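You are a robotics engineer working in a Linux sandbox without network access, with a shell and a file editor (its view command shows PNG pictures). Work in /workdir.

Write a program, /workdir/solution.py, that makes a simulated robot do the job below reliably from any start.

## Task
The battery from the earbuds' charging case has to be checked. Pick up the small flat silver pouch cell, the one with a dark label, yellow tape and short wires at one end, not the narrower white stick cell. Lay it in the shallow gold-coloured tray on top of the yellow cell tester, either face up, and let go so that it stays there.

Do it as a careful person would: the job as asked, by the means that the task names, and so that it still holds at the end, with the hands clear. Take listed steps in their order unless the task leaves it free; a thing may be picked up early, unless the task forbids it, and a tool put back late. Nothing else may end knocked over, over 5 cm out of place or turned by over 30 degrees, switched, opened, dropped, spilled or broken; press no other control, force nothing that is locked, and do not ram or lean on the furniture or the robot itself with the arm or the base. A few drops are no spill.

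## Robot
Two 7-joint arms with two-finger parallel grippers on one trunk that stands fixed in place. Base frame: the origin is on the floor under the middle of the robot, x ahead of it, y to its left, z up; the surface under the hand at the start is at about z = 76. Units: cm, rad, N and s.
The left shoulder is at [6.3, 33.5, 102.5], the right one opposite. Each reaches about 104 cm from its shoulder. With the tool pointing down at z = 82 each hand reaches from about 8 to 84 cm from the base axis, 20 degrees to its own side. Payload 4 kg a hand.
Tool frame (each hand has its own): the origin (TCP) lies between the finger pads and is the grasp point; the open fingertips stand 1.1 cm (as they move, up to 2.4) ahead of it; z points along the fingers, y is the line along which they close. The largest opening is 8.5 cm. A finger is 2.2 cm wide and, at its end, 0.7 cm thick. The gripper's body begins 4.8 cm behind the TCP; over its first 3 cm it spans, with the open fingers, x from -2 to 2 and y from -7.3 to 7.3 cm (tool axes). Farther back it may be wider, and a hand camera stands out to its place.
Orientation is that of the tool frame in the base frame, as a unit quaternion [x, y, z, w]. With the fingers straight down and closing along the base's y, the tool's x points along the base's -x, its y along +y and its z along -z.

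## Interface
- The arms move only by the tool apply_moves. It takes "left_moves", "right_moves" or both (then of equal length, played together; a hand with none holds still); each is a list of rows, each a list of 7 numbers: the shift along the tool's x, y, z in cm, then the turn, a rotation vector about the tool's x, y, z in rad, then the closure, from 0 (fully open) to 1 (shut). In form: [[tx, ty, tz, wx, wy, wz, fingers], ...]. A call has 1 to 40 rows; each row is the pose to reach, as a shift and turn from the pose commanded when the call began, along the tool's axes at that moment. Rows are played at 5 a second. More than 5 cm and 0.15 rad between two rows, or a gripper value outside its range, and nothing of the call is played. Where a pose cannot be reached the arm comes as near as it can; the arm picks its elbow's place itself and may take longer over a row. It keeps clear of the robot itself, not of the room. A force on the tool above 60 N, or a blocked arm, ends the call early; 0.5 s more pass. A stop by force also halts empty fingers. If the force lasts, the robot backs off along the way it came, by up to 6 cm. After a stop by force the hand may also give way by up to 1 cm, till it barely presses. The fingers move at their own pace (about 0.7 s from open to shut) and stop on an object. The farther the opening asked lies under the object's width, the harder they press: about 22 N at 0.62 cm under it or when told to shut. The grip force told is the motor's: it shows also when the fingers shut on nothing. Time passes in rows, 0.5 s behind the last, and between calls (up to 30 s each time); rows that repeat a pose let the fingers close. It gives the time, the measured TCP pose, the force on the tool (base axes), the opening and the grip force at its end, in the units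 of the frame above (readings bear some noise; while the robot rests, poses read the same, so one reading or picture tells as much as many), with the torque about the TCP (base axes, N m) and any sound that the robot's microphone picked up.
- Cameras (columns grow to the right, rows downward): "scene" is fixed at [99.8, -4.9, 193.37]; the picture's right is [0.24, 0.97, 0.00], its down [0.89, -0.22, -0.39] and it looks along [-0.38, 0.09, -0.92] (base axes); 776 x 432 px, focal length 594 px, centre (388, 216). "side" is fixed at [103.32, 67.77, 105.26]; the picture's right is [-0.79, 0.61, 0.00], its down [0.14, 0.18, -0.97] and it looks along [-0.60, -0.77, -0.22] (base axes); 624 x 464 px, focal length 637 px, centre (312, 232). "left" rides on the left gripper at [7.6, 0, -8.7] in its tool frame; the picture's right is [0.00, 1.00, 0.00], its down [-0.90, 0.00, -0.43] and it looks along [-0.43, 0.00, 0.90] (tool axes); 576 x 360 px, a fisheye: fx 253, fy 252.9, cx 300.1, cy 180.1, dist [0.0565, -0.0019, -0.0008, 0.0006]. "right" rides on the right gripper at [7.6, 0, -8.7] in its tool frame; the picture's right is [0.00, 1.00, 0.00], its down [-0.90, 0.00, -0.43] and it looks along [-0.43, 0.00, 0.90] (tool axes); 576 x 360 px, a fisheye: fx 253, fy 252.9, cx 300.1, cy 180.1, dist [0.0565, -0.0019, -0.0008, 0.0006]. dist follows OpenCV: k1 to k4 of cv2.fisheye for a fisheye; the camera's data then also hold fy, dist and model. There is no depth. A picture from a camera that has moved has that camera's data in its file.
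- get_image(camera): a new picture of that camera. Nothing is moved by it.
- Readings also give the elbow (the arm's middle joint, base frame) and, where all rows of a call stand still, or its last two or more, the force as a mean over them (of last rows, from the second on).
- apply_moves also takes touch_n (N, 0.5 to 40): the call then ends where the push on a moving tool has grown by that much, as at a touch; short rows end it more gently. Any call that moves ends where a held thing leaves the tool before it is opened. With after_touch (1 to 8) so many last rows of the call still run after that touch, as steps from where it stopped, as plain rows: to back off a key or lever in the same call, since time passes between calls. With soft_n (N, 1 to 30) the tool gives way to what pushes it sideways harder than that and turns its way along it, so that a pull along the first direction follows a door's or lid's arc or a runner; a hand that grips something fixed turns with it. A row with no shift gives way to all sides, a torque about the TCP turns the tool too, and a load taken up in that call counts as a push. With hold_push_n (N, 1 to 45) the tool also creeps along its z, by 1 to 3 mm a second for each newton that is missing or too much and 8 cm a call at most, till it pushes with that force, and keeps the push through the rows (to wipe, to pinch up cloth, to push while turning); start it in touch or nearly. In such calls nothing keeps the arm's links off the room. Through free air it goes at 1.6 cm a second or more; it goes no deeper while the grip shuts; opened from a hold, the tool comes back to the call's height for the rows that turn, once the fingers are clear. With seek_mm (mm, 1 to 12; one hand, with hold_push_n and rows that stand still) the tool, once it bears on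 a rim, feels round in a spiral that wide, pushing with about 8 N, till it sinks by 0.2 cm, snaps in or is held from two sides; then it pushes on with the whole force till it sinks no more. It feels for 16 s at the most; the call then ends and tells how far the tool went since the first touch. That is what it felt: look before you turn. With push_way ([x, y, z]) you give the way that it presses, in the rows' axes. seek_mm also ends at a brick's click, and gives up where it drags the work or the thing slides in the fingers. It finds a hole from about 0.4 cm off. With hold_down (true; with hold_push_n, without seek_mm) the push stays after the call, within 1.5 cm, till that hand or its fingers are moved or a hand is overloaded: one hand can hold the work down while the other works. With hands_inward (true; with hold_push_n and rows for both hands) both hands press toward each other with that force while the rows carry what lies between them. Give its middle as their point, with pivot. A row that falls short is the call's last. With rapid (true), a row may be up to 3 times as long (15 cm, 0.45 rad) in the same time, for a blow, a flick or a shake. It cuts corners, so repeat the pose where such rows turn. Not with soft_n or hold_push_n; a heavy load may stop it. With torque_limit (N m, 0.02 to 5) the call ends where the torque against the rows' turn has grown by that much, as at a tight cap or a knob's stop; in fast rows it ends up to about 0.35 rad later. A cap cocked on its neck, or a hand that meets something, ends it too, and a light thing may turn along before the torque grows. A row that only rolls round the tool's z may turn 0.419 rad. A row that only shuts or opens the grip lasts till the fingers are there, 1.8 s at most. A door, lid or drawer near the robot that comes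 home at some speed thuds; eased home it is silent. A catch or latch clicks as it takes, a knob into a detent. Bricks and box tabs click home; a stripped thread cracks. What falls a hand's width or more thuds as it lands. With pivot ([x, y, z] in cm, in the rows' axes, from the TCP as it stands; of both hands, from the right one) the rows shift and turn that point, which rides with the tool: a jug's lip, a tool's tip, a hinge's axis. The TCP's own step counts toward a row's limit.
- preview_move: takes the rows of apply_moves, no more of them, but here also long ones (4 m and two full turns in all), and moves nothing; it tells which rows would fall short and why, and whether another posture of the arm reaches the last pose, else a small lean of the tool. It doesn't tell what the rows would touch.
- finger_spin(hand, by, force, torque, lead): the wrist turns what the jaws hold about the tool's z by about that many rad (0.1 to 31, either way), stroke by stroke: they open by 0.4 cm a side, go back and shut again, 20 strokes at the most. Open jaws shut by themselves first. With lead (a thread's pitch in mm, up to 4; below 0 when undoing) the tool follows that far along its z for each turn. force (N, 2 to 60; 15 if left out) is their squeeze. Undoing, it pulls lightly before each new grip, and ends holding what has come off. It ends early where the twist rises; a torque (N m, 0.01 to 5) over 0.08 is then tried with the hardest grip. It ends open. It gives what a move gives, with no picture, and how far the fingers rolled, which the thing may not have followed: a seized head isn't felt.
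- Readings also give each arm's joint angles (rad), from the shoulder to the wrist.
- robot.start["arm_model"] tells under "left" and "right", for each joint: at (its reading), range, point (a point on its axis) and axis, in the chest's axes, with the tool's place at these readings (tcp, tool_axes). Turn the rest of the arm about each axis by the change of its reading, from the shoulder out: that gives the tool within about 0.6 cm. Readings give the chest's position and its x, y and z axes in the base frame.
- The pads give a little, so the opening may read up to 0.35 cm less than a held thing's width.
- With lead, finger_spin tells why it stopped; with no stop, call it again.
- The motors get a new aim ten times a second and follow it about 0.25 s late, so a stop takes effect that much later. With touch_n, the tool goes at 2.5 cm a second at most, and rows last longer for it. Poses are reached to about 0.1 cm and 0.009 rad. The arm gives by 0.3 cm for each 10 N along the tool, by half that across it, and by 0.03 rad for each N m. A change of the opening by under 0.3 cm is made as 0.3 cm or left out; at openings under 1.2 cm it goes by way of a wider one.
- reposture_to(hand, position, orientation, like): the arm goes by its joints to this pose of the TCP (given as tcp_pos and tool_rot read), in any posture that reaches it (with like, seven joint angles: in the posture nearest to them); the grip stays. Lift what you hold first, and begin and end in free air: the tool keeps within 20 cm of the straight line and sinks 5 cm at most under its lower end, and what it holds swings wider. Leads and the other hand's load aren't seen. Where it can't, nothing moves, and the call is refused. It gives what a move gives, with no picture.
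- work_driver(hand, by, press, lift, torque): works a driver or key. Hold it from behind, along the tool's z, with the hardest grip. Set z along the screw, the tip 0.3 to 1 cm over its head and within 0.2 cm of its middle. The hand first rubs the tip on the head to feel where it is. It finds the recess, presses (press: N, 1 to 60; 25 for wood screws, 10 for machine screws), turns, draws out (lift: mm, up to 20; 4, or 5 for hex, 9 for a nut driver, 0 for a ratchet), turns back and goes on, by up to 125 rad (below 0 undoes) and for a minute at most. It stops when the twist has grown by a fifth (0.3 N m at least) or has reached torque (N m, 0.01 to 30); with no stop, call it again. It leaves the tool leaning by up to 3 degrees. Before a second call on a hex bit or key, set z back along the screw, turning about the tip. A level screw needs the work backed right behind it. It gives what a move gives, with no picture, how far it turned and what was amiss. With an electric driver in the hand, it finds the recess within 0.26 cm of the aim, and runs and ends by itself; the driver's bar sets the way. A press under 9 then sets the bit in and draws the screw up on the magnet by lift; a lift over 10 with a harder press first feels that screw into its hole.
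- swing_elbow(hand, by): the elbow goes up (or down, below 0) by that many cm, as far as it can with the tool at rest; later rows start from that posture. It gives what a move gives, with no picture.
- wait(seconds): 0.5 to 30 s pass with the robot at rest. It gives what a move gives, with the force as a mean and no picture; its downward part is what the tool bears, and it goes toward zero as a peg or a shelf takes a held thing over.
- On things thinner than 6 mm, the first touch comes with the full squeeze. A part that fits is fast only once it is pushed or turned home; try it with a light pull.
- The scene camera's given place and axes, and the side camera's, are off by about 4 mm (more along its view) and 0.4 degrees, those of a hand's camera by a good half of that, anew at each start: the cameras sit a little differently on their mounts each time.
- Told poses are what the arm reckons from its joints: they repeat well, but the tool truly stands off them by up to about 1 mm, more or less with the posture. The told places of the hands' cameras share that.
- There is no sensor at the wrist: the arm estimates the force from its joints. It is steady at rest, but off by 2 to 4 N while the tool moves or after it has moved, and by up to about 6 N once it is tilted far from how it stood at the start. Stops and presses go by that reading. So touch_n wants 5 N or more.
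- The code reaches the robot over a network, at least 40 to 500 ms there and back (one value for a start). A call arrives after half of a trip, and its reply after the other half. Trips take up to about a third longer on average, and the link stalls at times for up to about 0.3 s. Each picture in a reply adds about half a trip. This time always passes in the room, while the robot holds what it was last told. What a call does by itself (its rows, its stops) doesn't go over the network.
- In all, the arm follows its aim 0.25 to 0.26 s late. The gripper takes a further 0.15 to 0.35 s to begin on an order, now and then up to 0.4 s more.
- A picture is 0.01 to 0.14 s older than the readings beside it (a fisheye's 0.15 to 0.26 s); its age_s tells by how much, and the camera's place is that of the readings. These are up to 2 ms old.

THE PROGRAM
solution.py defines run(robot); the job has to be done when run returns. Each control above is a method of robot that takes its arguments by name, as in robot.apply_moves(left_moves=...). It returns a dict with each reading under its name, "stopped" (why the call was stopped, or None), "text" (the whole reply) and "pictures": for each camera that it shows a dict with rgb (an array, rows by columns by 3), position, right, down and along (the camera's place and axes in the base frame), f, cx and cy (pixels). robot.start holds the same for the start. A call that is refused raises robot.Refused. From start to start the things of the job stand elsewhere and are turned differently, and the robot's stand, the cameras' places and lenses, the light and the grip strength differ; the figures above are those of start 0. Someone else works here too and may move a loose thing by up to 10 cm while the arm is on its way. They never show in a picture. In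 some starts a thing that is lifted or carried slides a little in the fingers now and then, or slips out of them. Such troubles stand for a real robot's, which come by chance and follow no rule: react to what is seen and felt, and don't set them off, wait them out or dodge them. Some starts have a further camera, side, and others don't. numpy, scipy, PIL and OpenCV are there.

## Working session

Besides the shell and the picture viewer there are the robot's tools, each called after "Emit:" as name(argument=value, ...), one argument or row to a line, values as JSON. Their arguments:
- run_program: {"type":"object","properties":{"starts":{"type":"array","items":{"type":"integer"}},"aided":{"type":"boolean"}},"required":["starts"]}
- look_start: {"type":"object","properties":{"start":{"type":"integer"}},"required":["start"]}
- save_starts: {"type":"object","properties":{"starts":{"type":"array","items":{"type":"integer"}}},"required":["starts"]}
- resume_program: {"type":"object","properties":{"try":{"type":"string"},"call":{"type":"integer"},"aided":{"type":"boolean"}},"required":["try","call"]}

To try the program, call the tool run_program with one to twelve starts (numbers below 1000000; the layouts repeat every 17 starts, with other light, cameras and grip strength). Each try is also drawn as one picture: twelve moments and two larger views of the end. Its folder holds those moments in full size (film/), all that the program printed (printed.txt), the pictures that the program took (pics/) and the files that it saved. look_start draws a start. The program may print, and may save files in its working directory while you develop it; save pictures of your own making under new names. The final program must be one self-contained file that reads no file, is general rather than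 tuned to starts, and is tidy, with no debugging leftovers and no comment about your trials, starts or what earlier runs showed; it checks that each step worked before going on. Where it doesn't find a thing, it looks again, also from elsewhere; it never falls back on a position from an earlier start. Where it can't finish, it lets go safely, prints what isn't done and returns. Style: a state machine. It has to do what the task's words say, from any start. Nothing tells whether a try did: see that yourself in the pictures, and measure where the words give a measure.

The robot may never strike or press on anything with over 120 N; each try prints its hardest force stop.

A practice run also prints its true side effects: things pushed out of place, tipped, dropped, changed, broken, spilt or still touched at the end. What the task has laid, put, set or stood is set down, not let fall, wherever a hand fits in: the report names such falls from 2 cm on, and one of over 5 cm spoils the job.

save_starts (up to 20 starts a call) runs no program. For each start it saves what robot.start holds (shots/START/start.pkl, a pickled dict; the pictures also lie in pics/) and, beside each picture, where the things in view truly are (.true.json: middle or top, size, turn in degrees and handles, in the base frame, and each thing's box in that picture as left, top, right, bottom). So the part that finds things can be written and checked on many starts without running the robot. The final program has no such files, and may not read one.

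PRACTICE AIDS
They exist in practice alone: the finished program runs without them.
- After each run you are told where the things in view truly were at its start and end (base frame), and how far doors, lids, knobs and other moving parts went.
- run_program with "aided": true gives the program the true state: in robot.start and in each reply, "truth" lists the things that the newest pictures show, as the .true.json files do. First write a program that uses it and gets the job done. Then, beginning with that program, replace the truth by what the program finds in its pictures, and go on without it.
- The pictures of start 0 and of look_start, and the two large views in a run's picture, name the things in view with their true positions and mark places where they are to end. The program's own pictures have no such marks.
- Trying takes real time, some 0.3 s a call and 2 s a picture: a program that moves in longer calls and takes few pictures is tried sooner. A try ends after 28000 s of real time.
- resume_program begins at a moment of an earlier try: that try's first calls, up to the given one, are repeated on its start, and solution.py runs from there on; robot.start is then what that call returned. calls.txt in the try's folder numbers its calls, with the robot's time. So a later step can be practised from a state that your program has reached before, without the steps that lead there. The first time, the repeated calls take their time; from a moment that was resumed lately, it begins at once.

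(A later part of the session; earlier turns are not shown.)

Emit:
run_program(
  starts=[100,101,102,103,104,105,106,107,108,109,110,111],
)

```text
start 100: the program ran to its end; ended at 50 s after 35 calls; force stops 0; side effects: none; picture: runs/025_start100/film.png
truly, at the start (base frame, cm): pouch cell middle [69.4, 22.2, 76.4], turned -172.0 degrees; cell tester tray top [76.5, -8.0, 80.7], turned -90.0 degrees; silicone ear tip middle [68.0, -16.0, 76.3], turned -98.0 degrees; blue charging case lid middle [66.4, 34.3, 77.4], turned to -0.0 degrees (shut 0.0, open 105.0); charging circuit board middle [69.5, -25.5, 76.2], turned -104.0 degrees; earbud charging case middle [68.8, 34.4, 77.4], turned 93.0 degrees; cell tester middle [76.5, -8.0, 78.6], turned -90.0 degrees; cleaning brush middle [66.0, 8.1, 76.7], turned -88.0 degrees; charging circuit board middle [76.0, -26.5, 76.2], turned -82.0 degrees; precision screwdriver middle [69.6, 6.9, 76.4], turned 76.0 degrees; tweezer leaf middle [72.8, 32.7, 76.5], turned to 3.0 degrees (shut 0.0, open 3.0); tweezers middle [72.0, 32.5, 76.2], turned -152.0 degrees; steel prying pick middle [74.5, 28.2, 76.3], turned 1.0 degrees; torn rubber mat middle [74.8, 29.7, 76.1], turned -90.0 degrees; metal spudger middle [72.2, 6.4, 76.2], turned -102.0 degrees; alcohol dispenser middle [84.5, -20.0, 79.9], turned -90.0 degrees
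truly, at the end (base frame, cm): pouch cell middle [76.5, -7.8, 81.0], turned 150.0 degrees; cell tester tray top [76.5, -8.0, 80.7], turned -90.0 degrees; cleaning brush middle [66.0, 8.1, 76.7], turned -88.0 degrees; precision screwdriver middle [69.6, 6.9, 76.4], turned 76.0 degrees; metal spudger middle [72.2, 6.4, 76.2], turned -102.0 degrees; cell tester middle [76.5, -8.0, 78.6], turned -90.0 degrees; silicone ear tip middle [68.0, -16.0, 76.3], turned -98.0 degrees; white earbud middle [78.2, 13.6, 76.7], turned 162.0 degrees; silicone ear tip middle [77.6, 15.1, 76.5], turned 162.0 degrees; cleaning cloth middle [81.9, 5.4, 77.2], its own corners [[78.3, 11.9, 76.3], [77.8, 11.4, 76.9], [76.1, 10.9, 77.2], [78.3, 12.0, 78.0]], 28% lying open; pliers handle middle [76.5, 20.6, 76.5], turned to -0.0 degrees (shut 0.0, open 25.0); nipper pliers middle [80.7, 20.8, 76.8], turned -101.0 degrees; precision screwdriver middle [80.7, 17.5, 76.4], turned -171.0 degrees; white charging case lid middle [92.4, -3.4, 86.3], turned to -0.0 degrees (shut 0.0, open 105.0); charging circuit board middle [69.5, -25.5, 76.2], turned -104.0 degrees; steel prying pick middle [74.5, 28.2, 76.3], turned 1.0 degrees
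truly, parts that move: blue charging case lid turns from 0 (shut) to 105 (open) degrees: -0 at the start, -0 to -0 on the way, -0 at the end; tweezer leaf turns from 0 (shut) to 3 (open) degrees: 3 at the start, 3 to 3 on the way, 3 at the end; pliers handle turns from 0 (shut) to 25 (open) degrees: -0 at the start, -0 to -0 on the way, -0 at the end; white charging case lid turns from 0 (shut) to 105 (open) degrees: -0 at the start, -0 to -0 on the way, -0 at the end; cell test button slides from 0 (shut) to 2 (open) mm: -0 at the start, -0 to -0 on the way, -0 at the end; soldering heat dial turns from 0 (shut) to 270 (open) degrees: 0 at the start, 0 to 0 on the way, 0 at the end
Done: the pouch cell lies in the tester's tray.

start 101: the program ran to its end; ended at 53 s after 35 calls; force stops 0; side effects: none; picture: runs/025_start101/film.png
truly, at the start (base frame, cm): pouch cell middle [67.3, 21.2, 76.4], turned -162.0 degrees; cell tester tray top [71.5, -8.0, 80.7], turned -90.0 degrees; silicone ear tip middle [63.0, -16.0, 76.3], turned -98.0 degrees; cell test button middle [68.0, -10.9, 78.4], slid to -0.0 (shut 0.0, open 0.2); charging circuit board middle [64.5, -25.5, 76.2], turned -104.0 degrees; cell tester middle [71.5, -8.0, 78.6], turned -90.0 degrees; charging circuit board middle [71.0, -26.5, 76.2], turned -82.0 degrees; blue charging case lid middle [61.4, 34.3, 77.4], turned to -0.0 degrees (shut 0.0, open 105.0); precision screwdriver middle [64.6, 6.9, 76.4], turned 76.0 degrees; cleaning brush middle [61.0, 8.1, 76.7], turned -88.0 degrees; earbud charging case middle [63.8, 34.4, 77.4], turned 93.0 degrees; alcohol dispenser middle [79.5, -20.0, 79.9], turned -90.0 degrees; metal spudger middle [67.2, 6.4, 76.2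], turned -102.0 degrees; steel prying pick middle [69.5, 28.2, 76.3], turned 1.0 degrees; tweezer leaf middle [67.8, 32.7, 76.5], turned to 3.0 degrees (shut 0.0, open 3.0); tweezers middle [67.0, 32.5, 76.2], turned -152.0 degrees
truly, at the end (base frame, cm): pouch cell middle [71.3, -7.8, 81.0], turned 148.0 degrees; cell tester tray top [71.5, -8.0, 80.7], turned -90.0 degrees; cleaning brush middle [61.0, 8.1, 76.7], turned -88.0 degrees; precision screwdriver middle [64.6, 6.9, 76.4], turned 76.0 degrees; metal spudger middle [67.2, 6.4, 76.2], turned -102.0 degrees; cell test button middle [68.0, -10.9, 78.4], slid to -0.0 (shut 0.0, open 0.2); cell tester middle [71.5, -8.0, 78.6], turned -90.0 degrees; white earbud middle [73.2, 13.6, 76.7], turned 162.0 degrees; silicone ear tip middle [63.0, -16.0, 76.3], turned -98.0 degrees; silicone ear tip middle [72.6, 15.1, 76.5], turned 162.0 degrees; cleaning cloth middle [76.9, 5.4, 77.2], its own corners [[73.3, 11.9, 76.3], [72.8, 11.4, 76.9], [71.1, 10.9, 77.2], [73.3, 12.0, 78.0]], 28% lying open; pliers handle middle [71.5, 20.6, 76.5], turned to -0.0 degrees (shut 0.0, open 25.0); nipper pliers middle [75.7, 20.8, 76.8], turned -101.0 degrees; precision screwdriver middle [75.7, 17.5, 76.4], turned -171.0 degrees; white charging case lid middle [87.4, -3.4, 86.3], turned to -0.0 degrees (shut 0.0, open 105.0); charging circuit board middle [64.5, -25.5, 76.2], turned -104.0 degrees
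truly, parts that move: cell test button slides from 0 (shut) to 2 (open) mm: -0 at the start, -0 to -0 on the way, -0 at the end; blue charging case lid turns from 0 (shut) to 105 (open) degrees: -0 at the start, -0 to -0 on the way, -0 at the end; tweezer leaf turns from 0 (shut) to 3 (open) degrees: 3 at the start, 3 to 3 on the way, 3 at the end; pliers handle turns from 0 (shut) to 25 (open) degrees: -0 at the start, -0 to -0 on the way, -0 at the end; white charging case lid turns from 0 (shut) to 105 (open) degrees: -0 at the start, -0 to -0 on the way, -0 at the end; soldering heat dial turns from 0 (shut) to 270 (open) degrees: 0 at the start, 0 to 0 on the way, 0 at the end
Done: the pouch cell lies in the tester's tray.

start 102: the program ran to its end; ended at 56 s after 35 calls; force stops 0; side effects: none; picture: runs/025_start102/film.png
truly, at the start (base frame, cm): pouch cell middle [64.5, 26.2, 76.4], turned 180.0 degrees; cell tester tray top [71.5, -8.0, 80.7], turned -90.0 degrees; silicone ear tip middle [63.0, -16.0, 76.3], turned -98.0 degrees; cell test button middle [68.0, -10.9, 78.4], slid to -0.0 (shut 0.0, open 0.2); blue charging case lid middle [61.4, 34.3, 77.4], turned to -0.0 degrees (shut 0.0, open 105.0); earbud charging case middle [63.8, 34.4, 77.4], turned 93.0 degrees; cell tester middle [71.5, -8.0, 78.6], turned -90.0 degrees; cleaning brush middle [61.0, 8.1, 76.7], turned -88.0 degrees; precision screwdriver middle [64.6, 6.9, 76.4], turned 76.0 degrees; tweezer leaf middle [67.8, 32.7, 76.5], turned to 3.0 degrees (shut 0.0, open 3.0); tweezers middle [67.0, 32.5, 76.2], turned -152.0 degrees; charging circuit board middle [64.5, -25.5, 76.2], turned -104.0 degrees; steel prying pick middle [69.5, 28.2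, 76.3], turned 1.0 degrees; torn rubber mat middle [69.8, 29.7, 76.1], turned -90.0 degrees; metal spudger middle [67.2, 6.4, 76.2], turned -102.0 degrees; earbud circuit board middle [74.1, 34.6, 77.3], turned 75.0 degrees
truly, at the end (base frame, cm): pouch cell middle [71.4, -8.1, 81.0], turned 147.0 degrees; cell tester tray top [71.5, -8.0, 80.7], turned -90.0 degrees; cleaning brush middle [61.0, 8.1, 76.7], turned -88.0 degrees; precision screwdriver middle [64.6, 6.9, 76.4], turned 76.0 degrees; metal spudger middle [67.2, 6.4, 76.2], turned -102.0 degrees; cell tester middle [71.5, -8.0, 78.6], turned -90.0 degrees; white earbud middle [73.2, 13.6, 76.7], turned 162.0 degrees; silicone ear tip middle [63.0, -16.0, 76.3], turned -98.0 degrees; silicone ear tip middle [72.6, 15.1, 76.5], turned 162.0 degrees; cleaning cloth middle [76.9, 5.4, 77.2], its own corners [[73.3, 11.9, 76.3], [72.8, 11.4, 76.9], [71.1, 10.9, 77.2], [73.3, 12.0, 78.0]], 28% lying open; pliers handle middle [71.5, 20.6, 76.5], turned to -0.0 degrees (shut 0.0, open 25.0); nipper pliers middle [75.7, 20.8, 76.8], turned -101.0 degrees; precision screwdriver middle [75.7, 17.5, 76.4], turned -171.0 degrees; white charging case lid middle [87.4, -3.4, 86.3], turned to -0.0 degrees (shut 0.0, open 105.0); charging circuit board middle [64.5, -25.5, 76.2], turned -104.0 degrees; steel prying pick middle [69.5, 28.2, 76.3], turned 1.0 degrees
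truly, parts that move: cell test button slides from 0 (shut) to 2 (open) mm: -0 at the start, -0 to -0 on the way, -0 at the end; blue charging case lid turns from 0 (shut) to 105 (open) degrees: -0 at the start, -0 to -0 on the way, -0 at the end; tweezer leaf turns from 0 (shut) to 3 (open) degrees: 3 at the start, 3 to 3 on the way, 3 at the end; pliers handle turns from 0 (shut) to 25 (open) degrees: -0 at the start, -0 to -0 on the way, -0 at the end; white charging case lid turns from 0 (shut) to 105 (open) degrees: -0 at the start, -0 to -0 on the way, -0 at the end; soldering heat dial turns from 0 (shut) to 270 (open) degrees: 0 at the start, 0 to 0 on the way, 0 at the end
Done: the pouch cell lies in the tester's tray.

start 103: the program ran to its end; ended at 50 s after 35 calls; force stops 0; side effects: none; picture: runs/025_start103/film.png
truly, at the start (base frame, cm): pouch cell middle [71.8, 19.2, 76.4], turned -164.0 degrees; cell tester tray top [76.5, -13.0, 80.7], turned -90.0 degrees; blue charging case lid middle [66.4, 29.3, 77.4], turned to -0.0 degrees (shut 0.0, open 105.0); earbud charging case middle [68.8, 29.4, 77.4], turned 93.0 degrees; tweezer leaf middle [72.8, 27.7, 76.5], turned to 3.0 degrees (shut 0.0, open 3.0); tweezers middle [72.0, 27.5, 76.2], turned -152.0 degrees; steel prying pick middle [74.5, 23.2, 76.3], turned 1.0 degrees; torn rubber mat middle [74.8, 24.7, 76.1], turned -90.0 degrees; earbud circuit board middle [79.1, 29.6, 77.3], turned 75.0 degrees; opened earbud middle [78.6, 30.2, 76.7], turned 75.0 degrees; pliers handle middle [76.5, 15.6, 76.5], turned to -0.0 degrees (shut 0.0, open 25.0); rubber band middle [68.9, 47.0, 76.4]; rubber band middle [68.2, 48.5, 76.3]; cleaning brush middle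 [66.0, 3.1, 76.7], turned -88.0 degrees; earbud stem cover middle [86.7, 33.8, 85.1], turned 48.0 degrees; silicone ear tip middle [77.6, 10.1, 76.5], turned 162.0 degrees
truly, at the end (base frame, cm): pouch cell middle [76.2, -12.9, 81.0], turned 147.0 degrees; cell tester tray top [76.5, -13.0, 80.7], turned -90.0 degrees; cleaning brush middle [66.0, 3.1, 76.7], turned -88.0 degrees; precision screwdriver middle [69.6, 1.9, 76.4], turned 76.0 degrees; metal spudger middle [72.2, 1.4, 76.2], turned -102.0 degrees; cell tester middle [76.5, -13.0, 78.6], turned -90.0 degrees; white earbud middle [78.2, 8.6, 76.7], turned 162.0 degrees; silicone ear tip middle [68.0, -21.0, 76.3], turned -98.0 degrees; silicone ear tip middle [77.6, 10.1, 76.5], turned 162.0 degrees; cleaning cloth middle [81.9, 0.4, 77.2], its own corners [[78.3, 6.9, 76.3], [77.8, 6.4, 76.9], [76.1, 5.9, 77.2], [78.3, 7.0, 78.0]], 28% lying open; pliers handle middle [76.5, 15.6, 76.5], turned to -0.0 degrees (shut 0.0, open 25.0); nipper pliers middle [80.7, 15.8, 76.8], turned -101.0 degrees; precision screwdriver middle [80.7, 12.5, 76.4], turned -171.0 degrees; white charging case lid middle [92.4, -8.4, 86.3], turned to -0.0 degrees (shut 0.0, open 105.0); steel prying pick middle [74.5, 23.2, 76.3], turned 1.0 degrees; cotton wad middle [87.6, 19.5, 85.4]
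truly, parts that move: blue charging case lid turns from 0 (shut) to 105 (open) degrees: -0 at the start, -0 to -0 on the way, -0 at the end; tweezer leaf turns from 0 (shut) to 3 (open) degrees: 3 at the start, 3 to 3 on the way, 3 at the end; pliers handle turns from 0 (shut) to 25 (open) degrees: -0 at the start, -0 to -0 on the way, -0 at the end; cell test button slides from 0 (shut) to 2 (open) mm: -0 at the start, -0 to -0 on the way, -0 at the end; white charging case lid turns from 0 (shut) to 105 (open) degrees: -0 at the start, -0 to -0 on the way, -0 at the end; soldering heat dial turns from 0 (shut) to 270 (open) degrees: 0 at the start, 0 to 0 on the way, 0 at the end
Done: the pouch cell lies in the tester's tray.

start 104: the program ran to its end; ended at 50 s after 35 calls; force stops 0; side effects: none; picture: runs/025_start104/film.png
truly, at the start (base frame, cm): pouch cell middle [68.8, 20.8, 76.4], turned 153.0 degrees; cell tester tray top [76.5, -13.0, 80.7], turned -90.0 degrees; silicone ear tip middle [68.0, -21.0, 76.3], turned -98.0 degrees; blue charging case lid middle [66.4, 29.3, 77.4], turned to -0.0 degrees (shut 0.0, open 105.0); cell test button middle [73.0, -15.9, 78.4], slid to -0.0 (shut 0.0, open 0.2); earbud charging case middle [68.8, 29.4, 77.4], turned 93.0 degrees; charging circuit board middle [69.5, -30.5, 76.2], turned -104.0 degrees; cell tester middle [76.5, -13.0, 78.6], turned -90.0 degrees; cleaning brush middle [66.0, 3.1, 76.7], turned -88.0 degrees; tweezer leaf middle [72.8, 27.7, 76.5], turned to 3.0 degrees (shut 0.0, open 3.0); tweezers middle [72.0, 27.5, 76.2], turned -152.0 degrees; precision screwdriver middle [69.6, 1.9, 76.4], turned 76.0 degrees; steel prying pick middle [74.5, 23.2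, 76.3], turned 1.0 degrees; torn rubber mat middle [74.8, 24.7, 76.1], turned -90.0 degrees; pliers handle middle [76.5, 15.6, 76.5], turned to -0.0 degrees (shut 0.0, open 25.0); metal spudger middle [72.2, 1.4, 76.2], turned -102.0 degrees
truly, at the end (base frame, cm): pouch cell middle [76.3, -12.9, 81.0], turned 147.0 degrees; cell tester tray top [76.5, -13.0, 80.7], turned -90.0 degrees; cleaning brush middle [66.0, 3.1, 76.7], turned -88.0 degrees; precision screwdriver middle [69.6, 1.9, 76.4], turned 76.0 degrees; metal spudger middle [72.2, 1.4, 76.2], turned -102.0 degrees; cell tester middle [76.5, -13.0, 78.6], turned -90.0 degrees; white earbud middle [78.2, 8.6, 76.7], turned 162.0 degrees; silicone ear tip middle [68.0, -21.0, 76.3], turned -98.0 degrees; silicone ear tip middle [77.6, 10.1, 76.5], turned 162.0 degrees; cleaning cloth middle [81.9, 0.4, 77.2], its own corners [[78.3, 6.9, 76.3], [77.8, 6.4, 76.9], [76.1, 5.9, 77.2], [78.3, 7.0, 78.0]], 28% lying open; pliers handle middle [76.5, 15.6, 76.5], turned to -0.0 degrees (shut 0.0, open 25.0); nipper pliers middle [80.7, 15.8, 76.8], turned -101.0 degrees; precision screwdriver middle [80.7, 12.5, 76.4], turned -171.0 degrees; white charging case lid middle [92.4, -8.4, 86.3], turned to -0.0 degrees (shut 0.0, open 105.0); steel prying pick middle [74.5, 23.2, 76.3], turned 1.0 degrees; cotton wad middle [87.6, 19.5, 85.4]
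truly, parts that move: blue charging case lid turns from 0 (shut) to 105 (open) degrees: -0 at the start, -0 to -0 on the way, -0 at the end; cell test button slides from 0 (shut) to 2 (open) mm: -0 at the start, -0 to -0 on the way, -0 at the end; tweezer leaf turns from 0 (shut) to 3 (open) degrees: 3 at the start, 3 to 3 on the way, 3 at the end; pliers handle turns from 0 (shut) to 25 (open) degrees: -0 at the start, -0 to -0 on the way, -0 at the end; white charging case lid turns from 0 (shut) to 105 (open) degrees: -0 at the start, -0 to -0 on the way, -0 at the end; soldering heat dial turns from 0 (shut) to 270 (open) degrees: 0 at the start, 0 to 0 on the way, 0 at the end
Done: the pouch cell lies in the tester's tray.

start 105: the program ran to its end; ended at 61 s after 36 calls; force stops 0; side effects: none; picture: runs/025_start105/film.png
truly, at the start (base frame, cm): pouch cell middle [70.5, 24.0, 76.4], turned -73.0 degrees; cell tester tray top [76.5, -8.0, 80.7], turned -90.0 degrees; silicone ear tip middle [68.0, -16.0, 76.3], turned -98.0 degrees; cell test button middle [73.0, -10.9, 78.4], slid to -0.0 (shut 0.0, open 0.2); blue charging case lid middle [66.4, 34.3, 77.4], turned to -0.0 degrees (shut 0.0, open 105.0); charging circuit board middle [69.5, -25.5, 76.2], turned -104.0 degrees; cell tester middle [76.5, -8.0, 78.6], turned -90.0 degrees; earbud charging case middle [68.8, 34.4, 77.4], turned 93.0 degrees; cleaning brush middle [66.0, 8.1, 76.7], turned -88.0 degrees; precision screwdriver middle [69.6, 6.9, 76.4], turned 76.0 degrees; charging circuit board middle [76.0, -26.5, 76.2], turned -82.0 degrees; tweezer leaf middle [72.8, 32.7, 76.5], turned to 3.0 degrees (shut 0.0, open 3.0); tweezers middle [72.0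, 32.5, 76.2], turned -152.0 degrees; steel prying pick middle [74.5, 28.2, 76.3], turned 1.0 degrees; metal spudger middle [72.2, 6.5, 76.2], turned -102.0 degrees; torn rubber mat middle [74.8, 29.7, 76.1], turned -90.0 degrees
truly, at the end (base frame, cm): pouch cell middle [76.9, -8.1, 81.0], turned -30.0 degrees; cell tester tray top [76.5, -8.0, 80.7], turned -90.0 degrees; cleaning brush middle [66.0, 8.1, 76.7], turned -88.0 degrees; precision screwdriver middle [69.6, 6.9, 76.4], turned 76.0 degrees; metal spudger middle [72.2, 6.5, 76.2], turned -102.0 degrees; cell tester middle [76.5, -8.0, 78.6], turned -90.0 degrees; silicone ear tip middle [68.0, -16.0, 76.3], turned -98.0 degrees; white earbud middle [78.2, 13.6, 76.7], turned 162.0 degrees; silicone ear tip middle [77.6, 15.1, 76.5], turned 162.0 degrees; cleaning cloth middle [81.9, 5.4, 77.2], its own corners [[78.3, 12.0, 76.3], [77.8, 11.4, 76.9], [76.1, 10.9, 77.2], [78.3, 12.0, 78.0]], 28% lying open; pliers handle middle [76.5, 20.6, 76.5], turned to -0.0 degrees (shut 0.0, open 25.0); nipper pliers middle [80.7, 20.8, 76.8], turned -101.0 degrees; precision screwdriver middle [80.7, 17.5, 76.4], turned -171.0 degrees; white charging case lid middle [92.4, -3.4, 86.3], turned to -0.0 degrees (shut 0.0, open 105.0); steel prying pick middle [74.5, 28.2, 76.3], turned 1.0 degrees; charging circuit board middle [69.5, -25.5, 76.2], turned -104.0 degrees
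truly, parts that move: cell test button slides from 0 (shut) to 2 (open) mm: -0 at the start, -0 to -0 on the way, -0 at the end; blue charging case lid turns from 0 (shut) to 105 (open) degrees: -0 at the start, -0 to -0 on the way, -0 at the end; tweezer leaf turns from 0 (shut) to 3 (open) degrees: 3 at the start, 3 to 3 on the way, 3 at the end; pliers handle turns from 0 (shut) to 25 (open) degrees: -0 at the start, -0 to -0 on the way, -0 at the end; white charging case lid turns from 0 (shut) to 105 (open) degrees: -0 at the start, -0 to -0 on the way, -0 at the end
Done: the pouch cell lies in the tester's tray.

start 106: the program ran to its end; ended at 51 s after 35 calls; force stops 0; side effects: none; picture: runs/025_start106/film.png
truly, at the start (base frame, cm): pouch cell middle [70.0, 20.5, 76.4], turned -122.0 degrees; cell tester tray top [76.5, -13.0, 80.7], turned -90.0 degrees; blue charging case lid middle [66.4, 29.3, 77.4], turned to -0.0 degrees (shut 0.0, open 105.0); earbud charging case middle [68.8, 29.4, 77.4], turned 93.0 degrees; tweezer leaf middle [72.8, 27.7, 76.5], turned to 3.0 degrees (shut 0.0, open 3.0); tweezers middle [72.0, 27.5, 76.2], turned -152.0 degrees; silicone ear tip middle [68.0, -21.0, 76.3], turned -98.0 degrees; rubber band middle [68.9, 47.1, 76.4]; rubber band middle [68.2, 48.6, 76.3]; steel prying pick middle [74.5, 23.2, 76.3], turned 1.0 degrees; torn rubber mat middle [74.8, 24.7, 76.1], turned -90.0 degrees; cell test button middle [73.0, -15.9, 78.4], slid to -0.0 (shut 0.0, open 0.2); earbud circuit board middle [79.0, 29.6, 77.3], turned 75.0 degrees; charging circuit board middle [69.5, -30.5, 76.2], turned -104.0 degrees; opened earbud middle [78.6, 30.2, 76.7], turned 75.0 degrees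; cell tester middle [76.5, -13.0, 78.6], turned -90.0 degrees
truly, at the end (base frame, cm): pouch cell middle [76.4, -12.8, 81.0], turned 147.0 degrees; cell tester tray top [76.5, -13.0, 80.7], turned -90.0 degrees; cleaning brush middle [66.0, 3.1, 76.7], turned -88.0 degrees; precision screwdriver middle [69.6, 1.9, 76.4], turned 76.0 degrees; metal spudger middle [72.2, 1.5, 76.2], turned -102.0 degrees; cell tester middle [76.5, -13.0, 78.6], turned -90.0 degrees; white earbud middle [78.2, 8.6, 76.7], turned 162.0 degrees; silicone ear tip middle [77.6, 10.1, 76.5], turned 162.0 degrees; silicone ear tip middle [68.0, -21.0, 76.3], turned -98.0 degrees; cleaning cloth middle [81.9, 0.4, 77.2], its own corners [[78.3, 7.0, 76.3], [77.8, 6.4, 76.9], [76.1, 5.9, 77.2], [78.3, 7.0, 78.0]], 28% lying open; pliers handle middle [76.5, 15.6, 76.5], turned to -0.0 degrees (shut 0.0, open 25.0); nipper pliers middle [80.7, 15.8, 76.8], turned -101.0 degrees; precision screwdriver middle [80.7, 12.5, 76.4], turned -171.0 degrees; white charging case lid middle [92.4, -8.4, 86.3], turned to -0.0 degrees (shut 0.0, open 105.0); steel prying pick middle [74.5, 23.2, 76.3], turned 1.0 degrees; cotton wad middle [87.6, 19.5, 85.4]
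truly, parts that move: blue charging case lid turns from 0 (shut) to 105 (open) degrees: -0 at the start, -0 to -0 on the way, -0 at the end; tweezer leaf turns from 0 (shut) to 3 (open) degrees: 3 at the start, 3 to 3 on the way, 3 at the end; cell test button slides from 0 (shut) to 2 (open) mm: -0 at the start, -0 to -0 on the way, -0 at the end; pliers handle turns from 0 (shut) to 25 (open) degrees: -0 at the start, -0 to -0 on the way, -0 at the end; white charging case lid turns from 0 (shut) to 105 (open) degrees: -0 at the start, -0 to -0 on the way, -0 at the end; soldering heat dial turns from 0 (shut) to 270 (open) degrees: 0 at the start, 0 to 0 on the way, 0 at the end
Done: the pouch cell lies in the tester's tray.

start 107: the program ran to its end; ended at 96 s after 51 calls; force stops 0; side effects: none; picture: runs/025_start107/film.png
truly, at the start (base frame, cm): pouch cell middle [70.7, 15.5, 76.4], turned 39.0 degrees; cell tester tray top [76.5, -18.0, 80.7], turned -90.0 degrees; blue charging case lid middle [66.4, 24.3, 77.4], turned to -0.0 degrees (shut 0.0, open 105.0); earbud charging case middle [68.8, 24.4, 77.4], turned 93.0 degrees; tweezer leaf middle [72.8, 22.7, 76.5], turned to 3.0 degrees (shut 0.0, open 3.0); tweezers middle [72.0, 22.5, 76.2], turned -152.0 degrees; steel prying pick middle [74.5, 18.2, 76.3], turned 1.0 degrees; silicone ear tip middle [68.0, -26.0, 76.3], turned -98.0 degrees; torn rubber mat middle [74.8, 19.7, 76.1], turned -90.0 degrees; rubber band middle [68.9, 42.0, 76.4]; cell test button middle [73.0, -20.9, 78.4], slid to -0.0 (shut 0.0, open 0.2); rubber band middle [68.2, 43.5, 76.3]; earbud circuit board middle [79.1, 24.6, 77.3], turned 75.0 degrees; opened earbud middle [78.6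, 25.2, 76.7], turned 75.0 degrees; cleaning brush middle [66.0, -1.9, 76.7], turned -88.0 degrees; pliers handle middle [76.5, 10.6, 76.5], turned to -0.0 degrees (shut 0.0, open 25.0)
truly, at the end (base frame, cm): pouch cell middle [76.8, -18.2, 81.0], turned -36.0 degrees; cell tester tray top [76.5, -18.0, 80.7], turned -90.0 degrees; cleaning brush middle [66.0, -1.9, 76.7], turned -88.0 degrees; precision screwdriver middle [69.6, -3.1, 76.4], turned 76.0 degrees; metal spudger middle [72.2, -3.6, 76.2], turned -102.0 degrees; cell test button middle [73.0, -20.9, 78.4], slid to -0.0 (shut 0.0, open 0.2); cell tester middle [76.5, -18.0, 78.6], turned -90.0 degrees; white earbud middle [78.2, 3.6, 76.7], turned 162.0 degrees; silicone ear tip middle [77.6, 5.1, 76.5], turned 162.0 degrees; cleaning cloth middle [81.9, -4.6, 77.2], its own corners [[78.3, 1.9, 76.3], [77.8, 1.4, 76.9], [76.1, 0.9, 77.2], [78.3, 2.0, 78.0]], 28% lying open; silicone ear tip middle [68.0, -26.0, 76.3], turned -98.0 degrees; pliers handle middle [76.5, 10.6, 76.5], turned to -0.0 degrees (shut 0.0, open 25.0); nipper pliers middle [80.7, 10.8, 76.8], turned -101.0 degrees; precision screwdriver middle [80.7, 7.5, 76.4], turned -171.0 degrees; steel prying pick middle [74.5, 18.2, 76.3], turned 1.0 degrees; white charging case lid middle [92.4, -13.4, 86.3], turned to -0.0 degrees (shut 0.0, open 105.0)
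truly, parts that move: blue charging case lid turns from 0 (shut) to 105 (open) degrees: -0 at the start, -0 to -0 on the way, -0 at the end; tweezer leaf turns from 0 (shut) to 3 (open) degrees: 3 at the start, 3 to 3 on the way, 3 at the end; cell test button slides from 0 (shut) to 2 (open) mm: -0 at the start, -0 to -0 on the way, -0 at the end; pliers handle turns from 0 (shut) to 25 (open) degrees: -0 at the start, -0 to -0 on the way, -0 at the end; white charging case lid turns from 0 (shut) to 105 (open) degrees: -0 at the start, -0 to -0 on the way, -0 at the end
Setback: the cell slipped out of the fingers
Done: the pouch cell lies in the tester's tray.

start 108: the program ran to its end; ended at 52 s after 36 calls; force stops 0; side effects: none; picture: runs/025_start108/film.png
truly, at the start (base frame, cm): pouch cell middle [73.2, 18.1, 76.4], turned -30.0 degrees; cell tester tray top [76.5, -13.0, 80.7], turned -90.0 degrees; blue charging case lid middle [66.4, 29.3, 77.4], turned to -0.0 degrees (shut 0.0, open 105.0); silicone ear tip middle [68.0, -21.0, 76.3], turned -98.0 degrees; earbud charging case middle [68.8, 29.4, 77.4], turned 93.0 degrees; charging circuit board middle [69.5, -30.5, 76.2], turned -104.0 degrees; cell test button middle [73.0, -15.9, 78.4], slid to -0.0 (shut 0.0, open 0.2); tweezer leaf middle [72.8, 27.7, 76.5], turned to 3.0 degrees (shut 0.0, open 3.0); tweezers middle [72.0, 27.5, 76.2], turned -152.0 degrees; steel prying pick middle [74.5, 23.2, 76.3], turned 1.0 degrees; cleaning brush middle [66.0, 3.1, 76.7], turned -88.0 degrees; torn rubber mat middle [74.8, 24.7, 76.1], turned -90.0 degrees; cell tester middle [76.5, -13.0, 78.6], turned -90.0 degrees; charging circuit board middle [76.0, -31.5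, 76.2], turned -82.0 degrees; pliers handle middle [76.5, 15.6, 76.5], turned to -0.0 degrees (shut 0.0, open 25.0); precision screwdriver middle [69.6, 1.9, 76.4], turned 76.0 degrees
truly, at the end (base frame, cm): pouch cell middle [76.9, -13.2, 81.0], turned -33.0 degrees; cell tester tray top [76.5, -13.0, 80.7], turned -90.0 degrees; cleaning brush middle [66.0, 3.1, 76.7], turned -88.0 degrees; precision screwdriver middle [69.6, 1.9, 76.4], turned 76.0 degrees; metal spudger middle [72.2, 1.5, 76.2], turned -102.0 degrees; cell test button middle [73.0, -15.9, 78.4], slid to -0.0 (shut 0.0, open 0.2); cell tester middle [76.5, -13.0, 78.6], turned -90.0 degrees; white earbud middle [78.2, 8.6, 76.7], turned 162.0 degrees; silicone ear tip middle [77.6, 10.1, 76.5], turned 162.0 degrees; silicone ear tip middle [68.0, -21.0, 76.3], turned -98.0 degrees; cleaning cloth middle [81.9, 0.4, 77.2], its own corners [[78.3, 7.0, 76.3], [77.8, 6.4, 76.9], [76.1, 5.9, 77.2], [78.3, 7.0, 78.0]], 28% lying open; pliers handle middle [76.5, 15.6, 76.5], turned to -0.0 degrees (shut 0.0, open 25.0); nipper pliers middle [80.7, 15.8, 76.8], turned -101.0 degrees; precision screwdriver middle [80.7, 12.5, 76.4], turned -171.0 degrees; white charging case lid middle [92.4, -8.4, 86.3], turned to -0.0 degrees (shut 0.0, open 105.0); steel prying pick middle [74.5, 23.2, 76.3], turned 1.0 degrees
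truly, parts that move: blue charging case lid turns from 0 (shut) to 105 (open) degrees: -0 at the start, -0 to -0 on the way, -0 at the end; cell test button slides from 0 (shut) to 2 (open) mm: -0 at the start, -0 to -0 on the way, -0 at the end; tweezer leaf turns from 0 (shut) to 3 (open) degrees: 3 at the start, 3 to 3 on the way, 3 at the end; pliers handle turns from 0 (shut) to 25 (open) degrees: -0 at the start, -0 to -0 on the way, -0 at the end; white charging case lid turns from 0 (shut) to 105 (open) degrees: -0 at the start, -0 to -0 on the way, -0 at the end
Done: the pouch cell lies in the tester's tray.

start 109: the program ran to its end; ended at 104 s after 58 calls; force stops 0; side effects: none; picture: runs/025_start109/film.png
truly, at the start (base frame, cm): pouch cell middle [68.3, 17.5, 76.4], turned -19.0 degrees; cell tester tray top [71.5, -13.0, 80.7], turned -90.0 degrees; blue charging case lid middle [61.4, 29.3, 77.4], turned to -0.0 degrees (shut 0.0, open 105.0); earbud charging case middle [63.8, 29.4, 77.4], turned 93.0 degrees; tweezer leaf middle [67.8, 27.7, 76.5], turned to 3.0 degrees (shut 0.0, open 3.0); tweezers middle [67.0, 27.5, 76.2], turned -152.0 degrees; steel prying pick middle [69.5, 23.2, 76.3], turned 1.0 degrees; torn rubber mat middle [69.8, 24.7, 76.1], turned -90.0 degrees; silicone ear tip middle [63.0, -21.0, 76.3], turned -98.0 degrees; cell test button middle [68.0, -15.9, 78.4], slid to -0.0 (shut 0.0, open 0.2); cleaning brush middle [61.0, 3.1, 76.7], turned -88.0 degrees; pliers handle middle [71.5, 15.6, 76.5], turned to -0.0 degrees (shut 0.0, open 25.0); precision screwdriver middle [64.6, 1.9, 76.4], turned 76.0 degrees; earbud circuit board middle [74.1, 29.6, 77.3], turned 75.0 degrees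; opened earbud middle [73.6, 30.2, 76.7], turned 75.0 degrees; cell tester middle [71.5, -13.0, 78.6], turned -90.0 degrees
truly, at the end (base frame, cm): pouch cell middle [71.8, -13.2, 81.0], turned -35.0 degrees; cell tester tray top [71.5, -13.0, 80.7], turned -90.0 degrees; cleaning brush middle [61.0, 3.1, 76.7], turned -88.0 degrees; precision screwdriver middle [64.6, 1.9, 76.4], turned 76.0 degrees; metal spudger middle [67.2, 1.4, 76.2], turned -102.0 degrees; cell test button middle [68.0, -15.9, 78.4], slid to -0.0 (shut 0.0, open 0.2); cell tester middle [71.5, -13.0, 78.6], turned -90.0 degrees; white earbud middle [73.2, 8.6, 76.7], turned 162.0 degrees; silicone ear tip middle [72.6, 10.1, 76.5], turned 162.0 degrees; cleaning cloth middle [76.9, 0.4, 77.2], its own corners [[73.3, 6.9, 76.3], [72.8, 6.4, 76.9], [71.1, 5.9, 77.2], [73.3, 7.0, 78.0]], 28% lying open; silicone ear tip middle [63.0, -21.0, 76.3], turned -98.0 degrees; pliers handle middle [71.5, 15.6, 76.5], turned to -0.0 degrees (shut 0.0, open 25.0); nipper pliers middle [75.7, 15.8, 76.8], turned -101.0 degrees; precision screwdriver middle [75.7, 12.5, 76.4], turned -171.0 degrees; charging circuit board middle [64.5, -30.5, 76.2], turned -104.0 degrees; steel prying pick middle [69.5, 23.2, 76.3], turned 1.0 degrees
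truly, parts that move: blue charging case lid turns from 0 (shut) to 105 (open) degrees: -0 at the start, -0 to -0 on the way, -0 at the end; tweezer leaf turns from 0 (shut) to 3 (open) degrees: 3 at the start, 3 to 3 on the way, 3 at the end; cell test button slides from 0 (shut) to 2 (open) mm: -0 at the start, -0 to -0 on the way, -0 at the end; pliers handle turns from 0 (shut) to 25 (open) degrees: -0 at the start, -0 to -0 on the way, -0 at the end; white charging case lid turns from 0 (shut) to 105 (open) degrees: -0 at the start, -0 to -0 on the way, -0 at the end
Setback: the cell slipped out of the fingers
Done: the pouch cell lies in the tester's tray.

start 110: the program ran to its end; ended at 70 s after 36 calls; force stops 0; side effects: none; picture: runs/025_start110/film.png
truly, at the start (base frame, cm): pouch cell middle [77.4, 18.2, 76.4], turned -97.0 degrees; cell tester tray top [81.5, -13.0, 80.7], turned -90.0 degrees; silicone ear tip middle [73.0, -21.0, 76.3], turned -98.0 degrees; blue charging case lid middle [71.4, 29.3, 77.4], turned to -0.0 degrees (shut 0.0, open 105.0); cleaning brush middle [71.0, 3.1, 76.7], turned -88.0 degrees; earbud charging case middle [73.8, 29.4, 77.4], turned 93.0 degrees; precision screwdriver middle [74.6, 1.9, 76.4], turned 76.0 degrees; charging circuit board middle [74.5, -30.5, 76.2], turned -104.0 degrees; cell tester middle [81.5, -13.0, 78.6], turned -90.0 degrees; tweezer leaf middle [77.8, 27.7, 76.5], turned to 3.0 degrees (shut 0.0, open 3.0); tweezers middle [77.0, 27.5, 76.2], turned -152.0 degrees; metal spudger middle [77.2, 1.4, 76.2], turned -102.0 degrees; steel prying pick middle [79.5, 23.2, 76.3], turned 1.0 degrees; torn rubber mat middle [79.8, 24.7, 76.1], turned -90.0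 degrees; pliers handle middle [81.5, 15.6, 76.5], turned to -0.0 degrees (shut 0.0, open 25.0); charging circuit board middle [81.0, -31.5, 76.2], turned -82.0 degrees
truly, at the end (base frame, cm): pouch cell middle [81.8, -13.2, 81.0], turned -31.0 degrees; cell tester tray top [81.5, -13.0, 80.7], turned -90.0 degrees; cleaning brush middle [71.0, 3.1, 76.7], turned -88.0 degrees; precision screwdriver middle [74.6, 1.9, 76.4], turned 76.0 degrees; metal spudger middle [77.2, 1.4, 76.2], turned -102.0 degrees; cell tester middle [81.5, -13.0, 78.6], turned -90.0 degrees; white earbud middle [83.2, 8.6, 76.7], turned 162.0 degrees; silicone ear tip middle [73.0, -21.0, 76.3], turned -98.0 degrees; silicone ear tip middle [82.6, 10.1, 76.5], turned 162.0 degrees; cleaning cloth middle [86.9, 0.4, 77.2], its own corners [[83.3, 6.9, 76.3], [82.8, 6.4, 76.9], [81.1, 5.9, 77.2], [83.3, 7.0, 78.0]], 28% lying open; pliers handle middle [81.5, 15.6, 76.5], turned to -0.0 degrees (shut 0.0, open 25.0); nipper pliers middle [85.7, 15.8, 76.8], turned -101.0 degrees; precision screwdriver middle [85.7, 12.5, 76.4], turned -171.0 degrees; white charging case lid middle [97.4, -8.4, 86.3], turned to -0.0 degrees (shut 0.0, open 105.0); steel prying pick middle [79.5, 23.2, 76.3], turned 1.0 degrees; charging circuit board middle [74.5, -30.5, 76.2], turned -104.0 degrees
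truly, parts that move: blue charging case lid turns from 0 (shut) to 105 (open) degrees: -0 at the start, -0 to -0 on the way, -0 at the end; tweezer leaf turns from 0 (shut) to 3 (open) degrees: 3 at the start, 3 to 3 on the way, 3 at the end; pliers handle turns from 0 (shut) to 25 (open) degrees: -0 at the start, -0 to -0 on the way, -0 at the end; white charging case lid turns from 0 (shut) to 105 (open) degrees: -0 at the start, -0 to -0 on the way, -0 at the end; cell test button slides from 0 (shut) to 2 (open) mm: -0 at the start, -0 to -0 on the way, -0 at the end; soldering heat dial turns from 0 (shut) to 270 (open) degrees: 0 at the start, 0 to 0 on the way, 0 at the end
Done: the pouch cell lies in the tester's tray.

start 111: the program ran to its end; ended at 60 s after 36 calls; force stops 0; side effects: none; picture: runs/025_start111/film.png
truly, at the start (base frame, cm): pouch cell middle [68.4, 15.9, 76.4], turned -106.0 degrees; cell tester tray top [76.5, -13.0, 80.7], turned -90.0 degrees; blue charging case lid middle [66.4, 29.3, 77.4], turned to -0.0 degrees (shut 0.0, open 105.0); earbud charging case middle [68.8, 29.4, 77.4], turned 93.0 degrees; cleaning brush middle [66.0, 3.1, 76.7], turned -88.0 degrees; silicone ear tip middle [68.0, -21.0, 76.3], turned -98.0 degrees; tweezer leaf middle [72.8, 27.7, 76.5], turned to 3.0 degrees (shut 0.0, open 3.0); tweezers middle [72.0, 27.5, 76.2], turned -152.0 degrees; steel prying pick middle [74.5, 23.2, 76.3], turned 1.0 degrees; torn rubber mat middle [74.8, 24.7, 76.1], turned -90.0 degrees; charging circuit board middle [69.5, -30.5, 76.2], turned -104.0 degrees; precision screwdriver middle [69.6, 1.9, 76.4], turned 76.0 degrees; cell test button middle [73.0, -15.9, 78.4],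 slid to -0.0 (shut 0.0, open 0.2); pliers handle middle [76.5, 15.6, 76.5], turned to -0.0 degrees (shut 0.0, open 25.0); metal spudger middle [72.2, 1.5, 76.2], turned -102.0 degrees; silicone ear tip middle [77.6, 10.1, 76.5], turned 162.0 degrees
truly, at the end (base frame, cm): pouch cell middle [76.3, -12.9, 81.0], turned 147.0 degrees; cell tester tray top [76.5, -13.0, 80.7], turned -90.0 degrees; cleaning brush middle [66.0, 3.1, 76.7], turned -88.0 degrees; precision screwdriver middle [69.6, 1.9, 76.4], turned 76.0 degrees; metal spudger middle [72.2, 1.5, 76.2], turned -102.0 degrees; cell tester middle [76.5, -13.0, 78.6], turned -90.0 degrees; white earbud middle [78.2, 8.6, 76.7], turned 162.0 degrees; silicone ear tip middle [68.0, -21.0, 76.3], turned -98.0 degrees; silicone ear tip middle [77.6, 10.1, 76.5], turned 162.0 degrees; cleaning cloth middle [81.9, 0.4, 77.2], its own corners [[78.3, 7.0, 76.3], [77.8, 6.4, 76.9], [76.1, 5.9, 77.2], [78.3, 7.0, 78.0]], 28% lying open; pliers handle middle [76.5, 15.6, 76.5], turned to -0.0 degrees (shut 0.0, open 25.0); nipper pliers middle [80.7, 15.8, 76.8], turned -101.0 degrees; precision screwdriver middle [80.7, 12.5, 76.4], turned -171.0 degrees; white charging case lid middle [92.4, -8.4, 86.3], turned to -0.0 degrees (shut 0.0, open 105.0); steel prying pick middle [74.5, 23.2, 76.3], turned 1.0 degrees; cotton wad middle [87.6, 19.5, 85.4]
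truly, parts that move: blue charging case lid turns from 0 (shut) to 105 (open) degrees: -0 at the start, -0 to -0 on the way, -0 at the end; tweezer leaf turns from 0 (shut) to 3 (open) degrees: 3 at the start, 3 to 3 on the way, 3 at the end; cell test button slides from 0 (shut) to 2 (open) mm: -0 at the start, -0 to -0 on the way, -0 at the end; pliers handle turns from 0 (shut) to 25 (open) degrees: -0 at the start, -0 to -0 on the way, -0 at the end; white charging case lid turns from 0 (shut) to 105 (open) degrees: -0 at the start, -0 to -0 on the way, -0 at the end; soldering heat dial turns from 0 (shut) to 270 (open) degrees: 0 at the start, 0 to 0 on the way, 0 at the end
Done: the pouch cell lies in the tester's tray.
```

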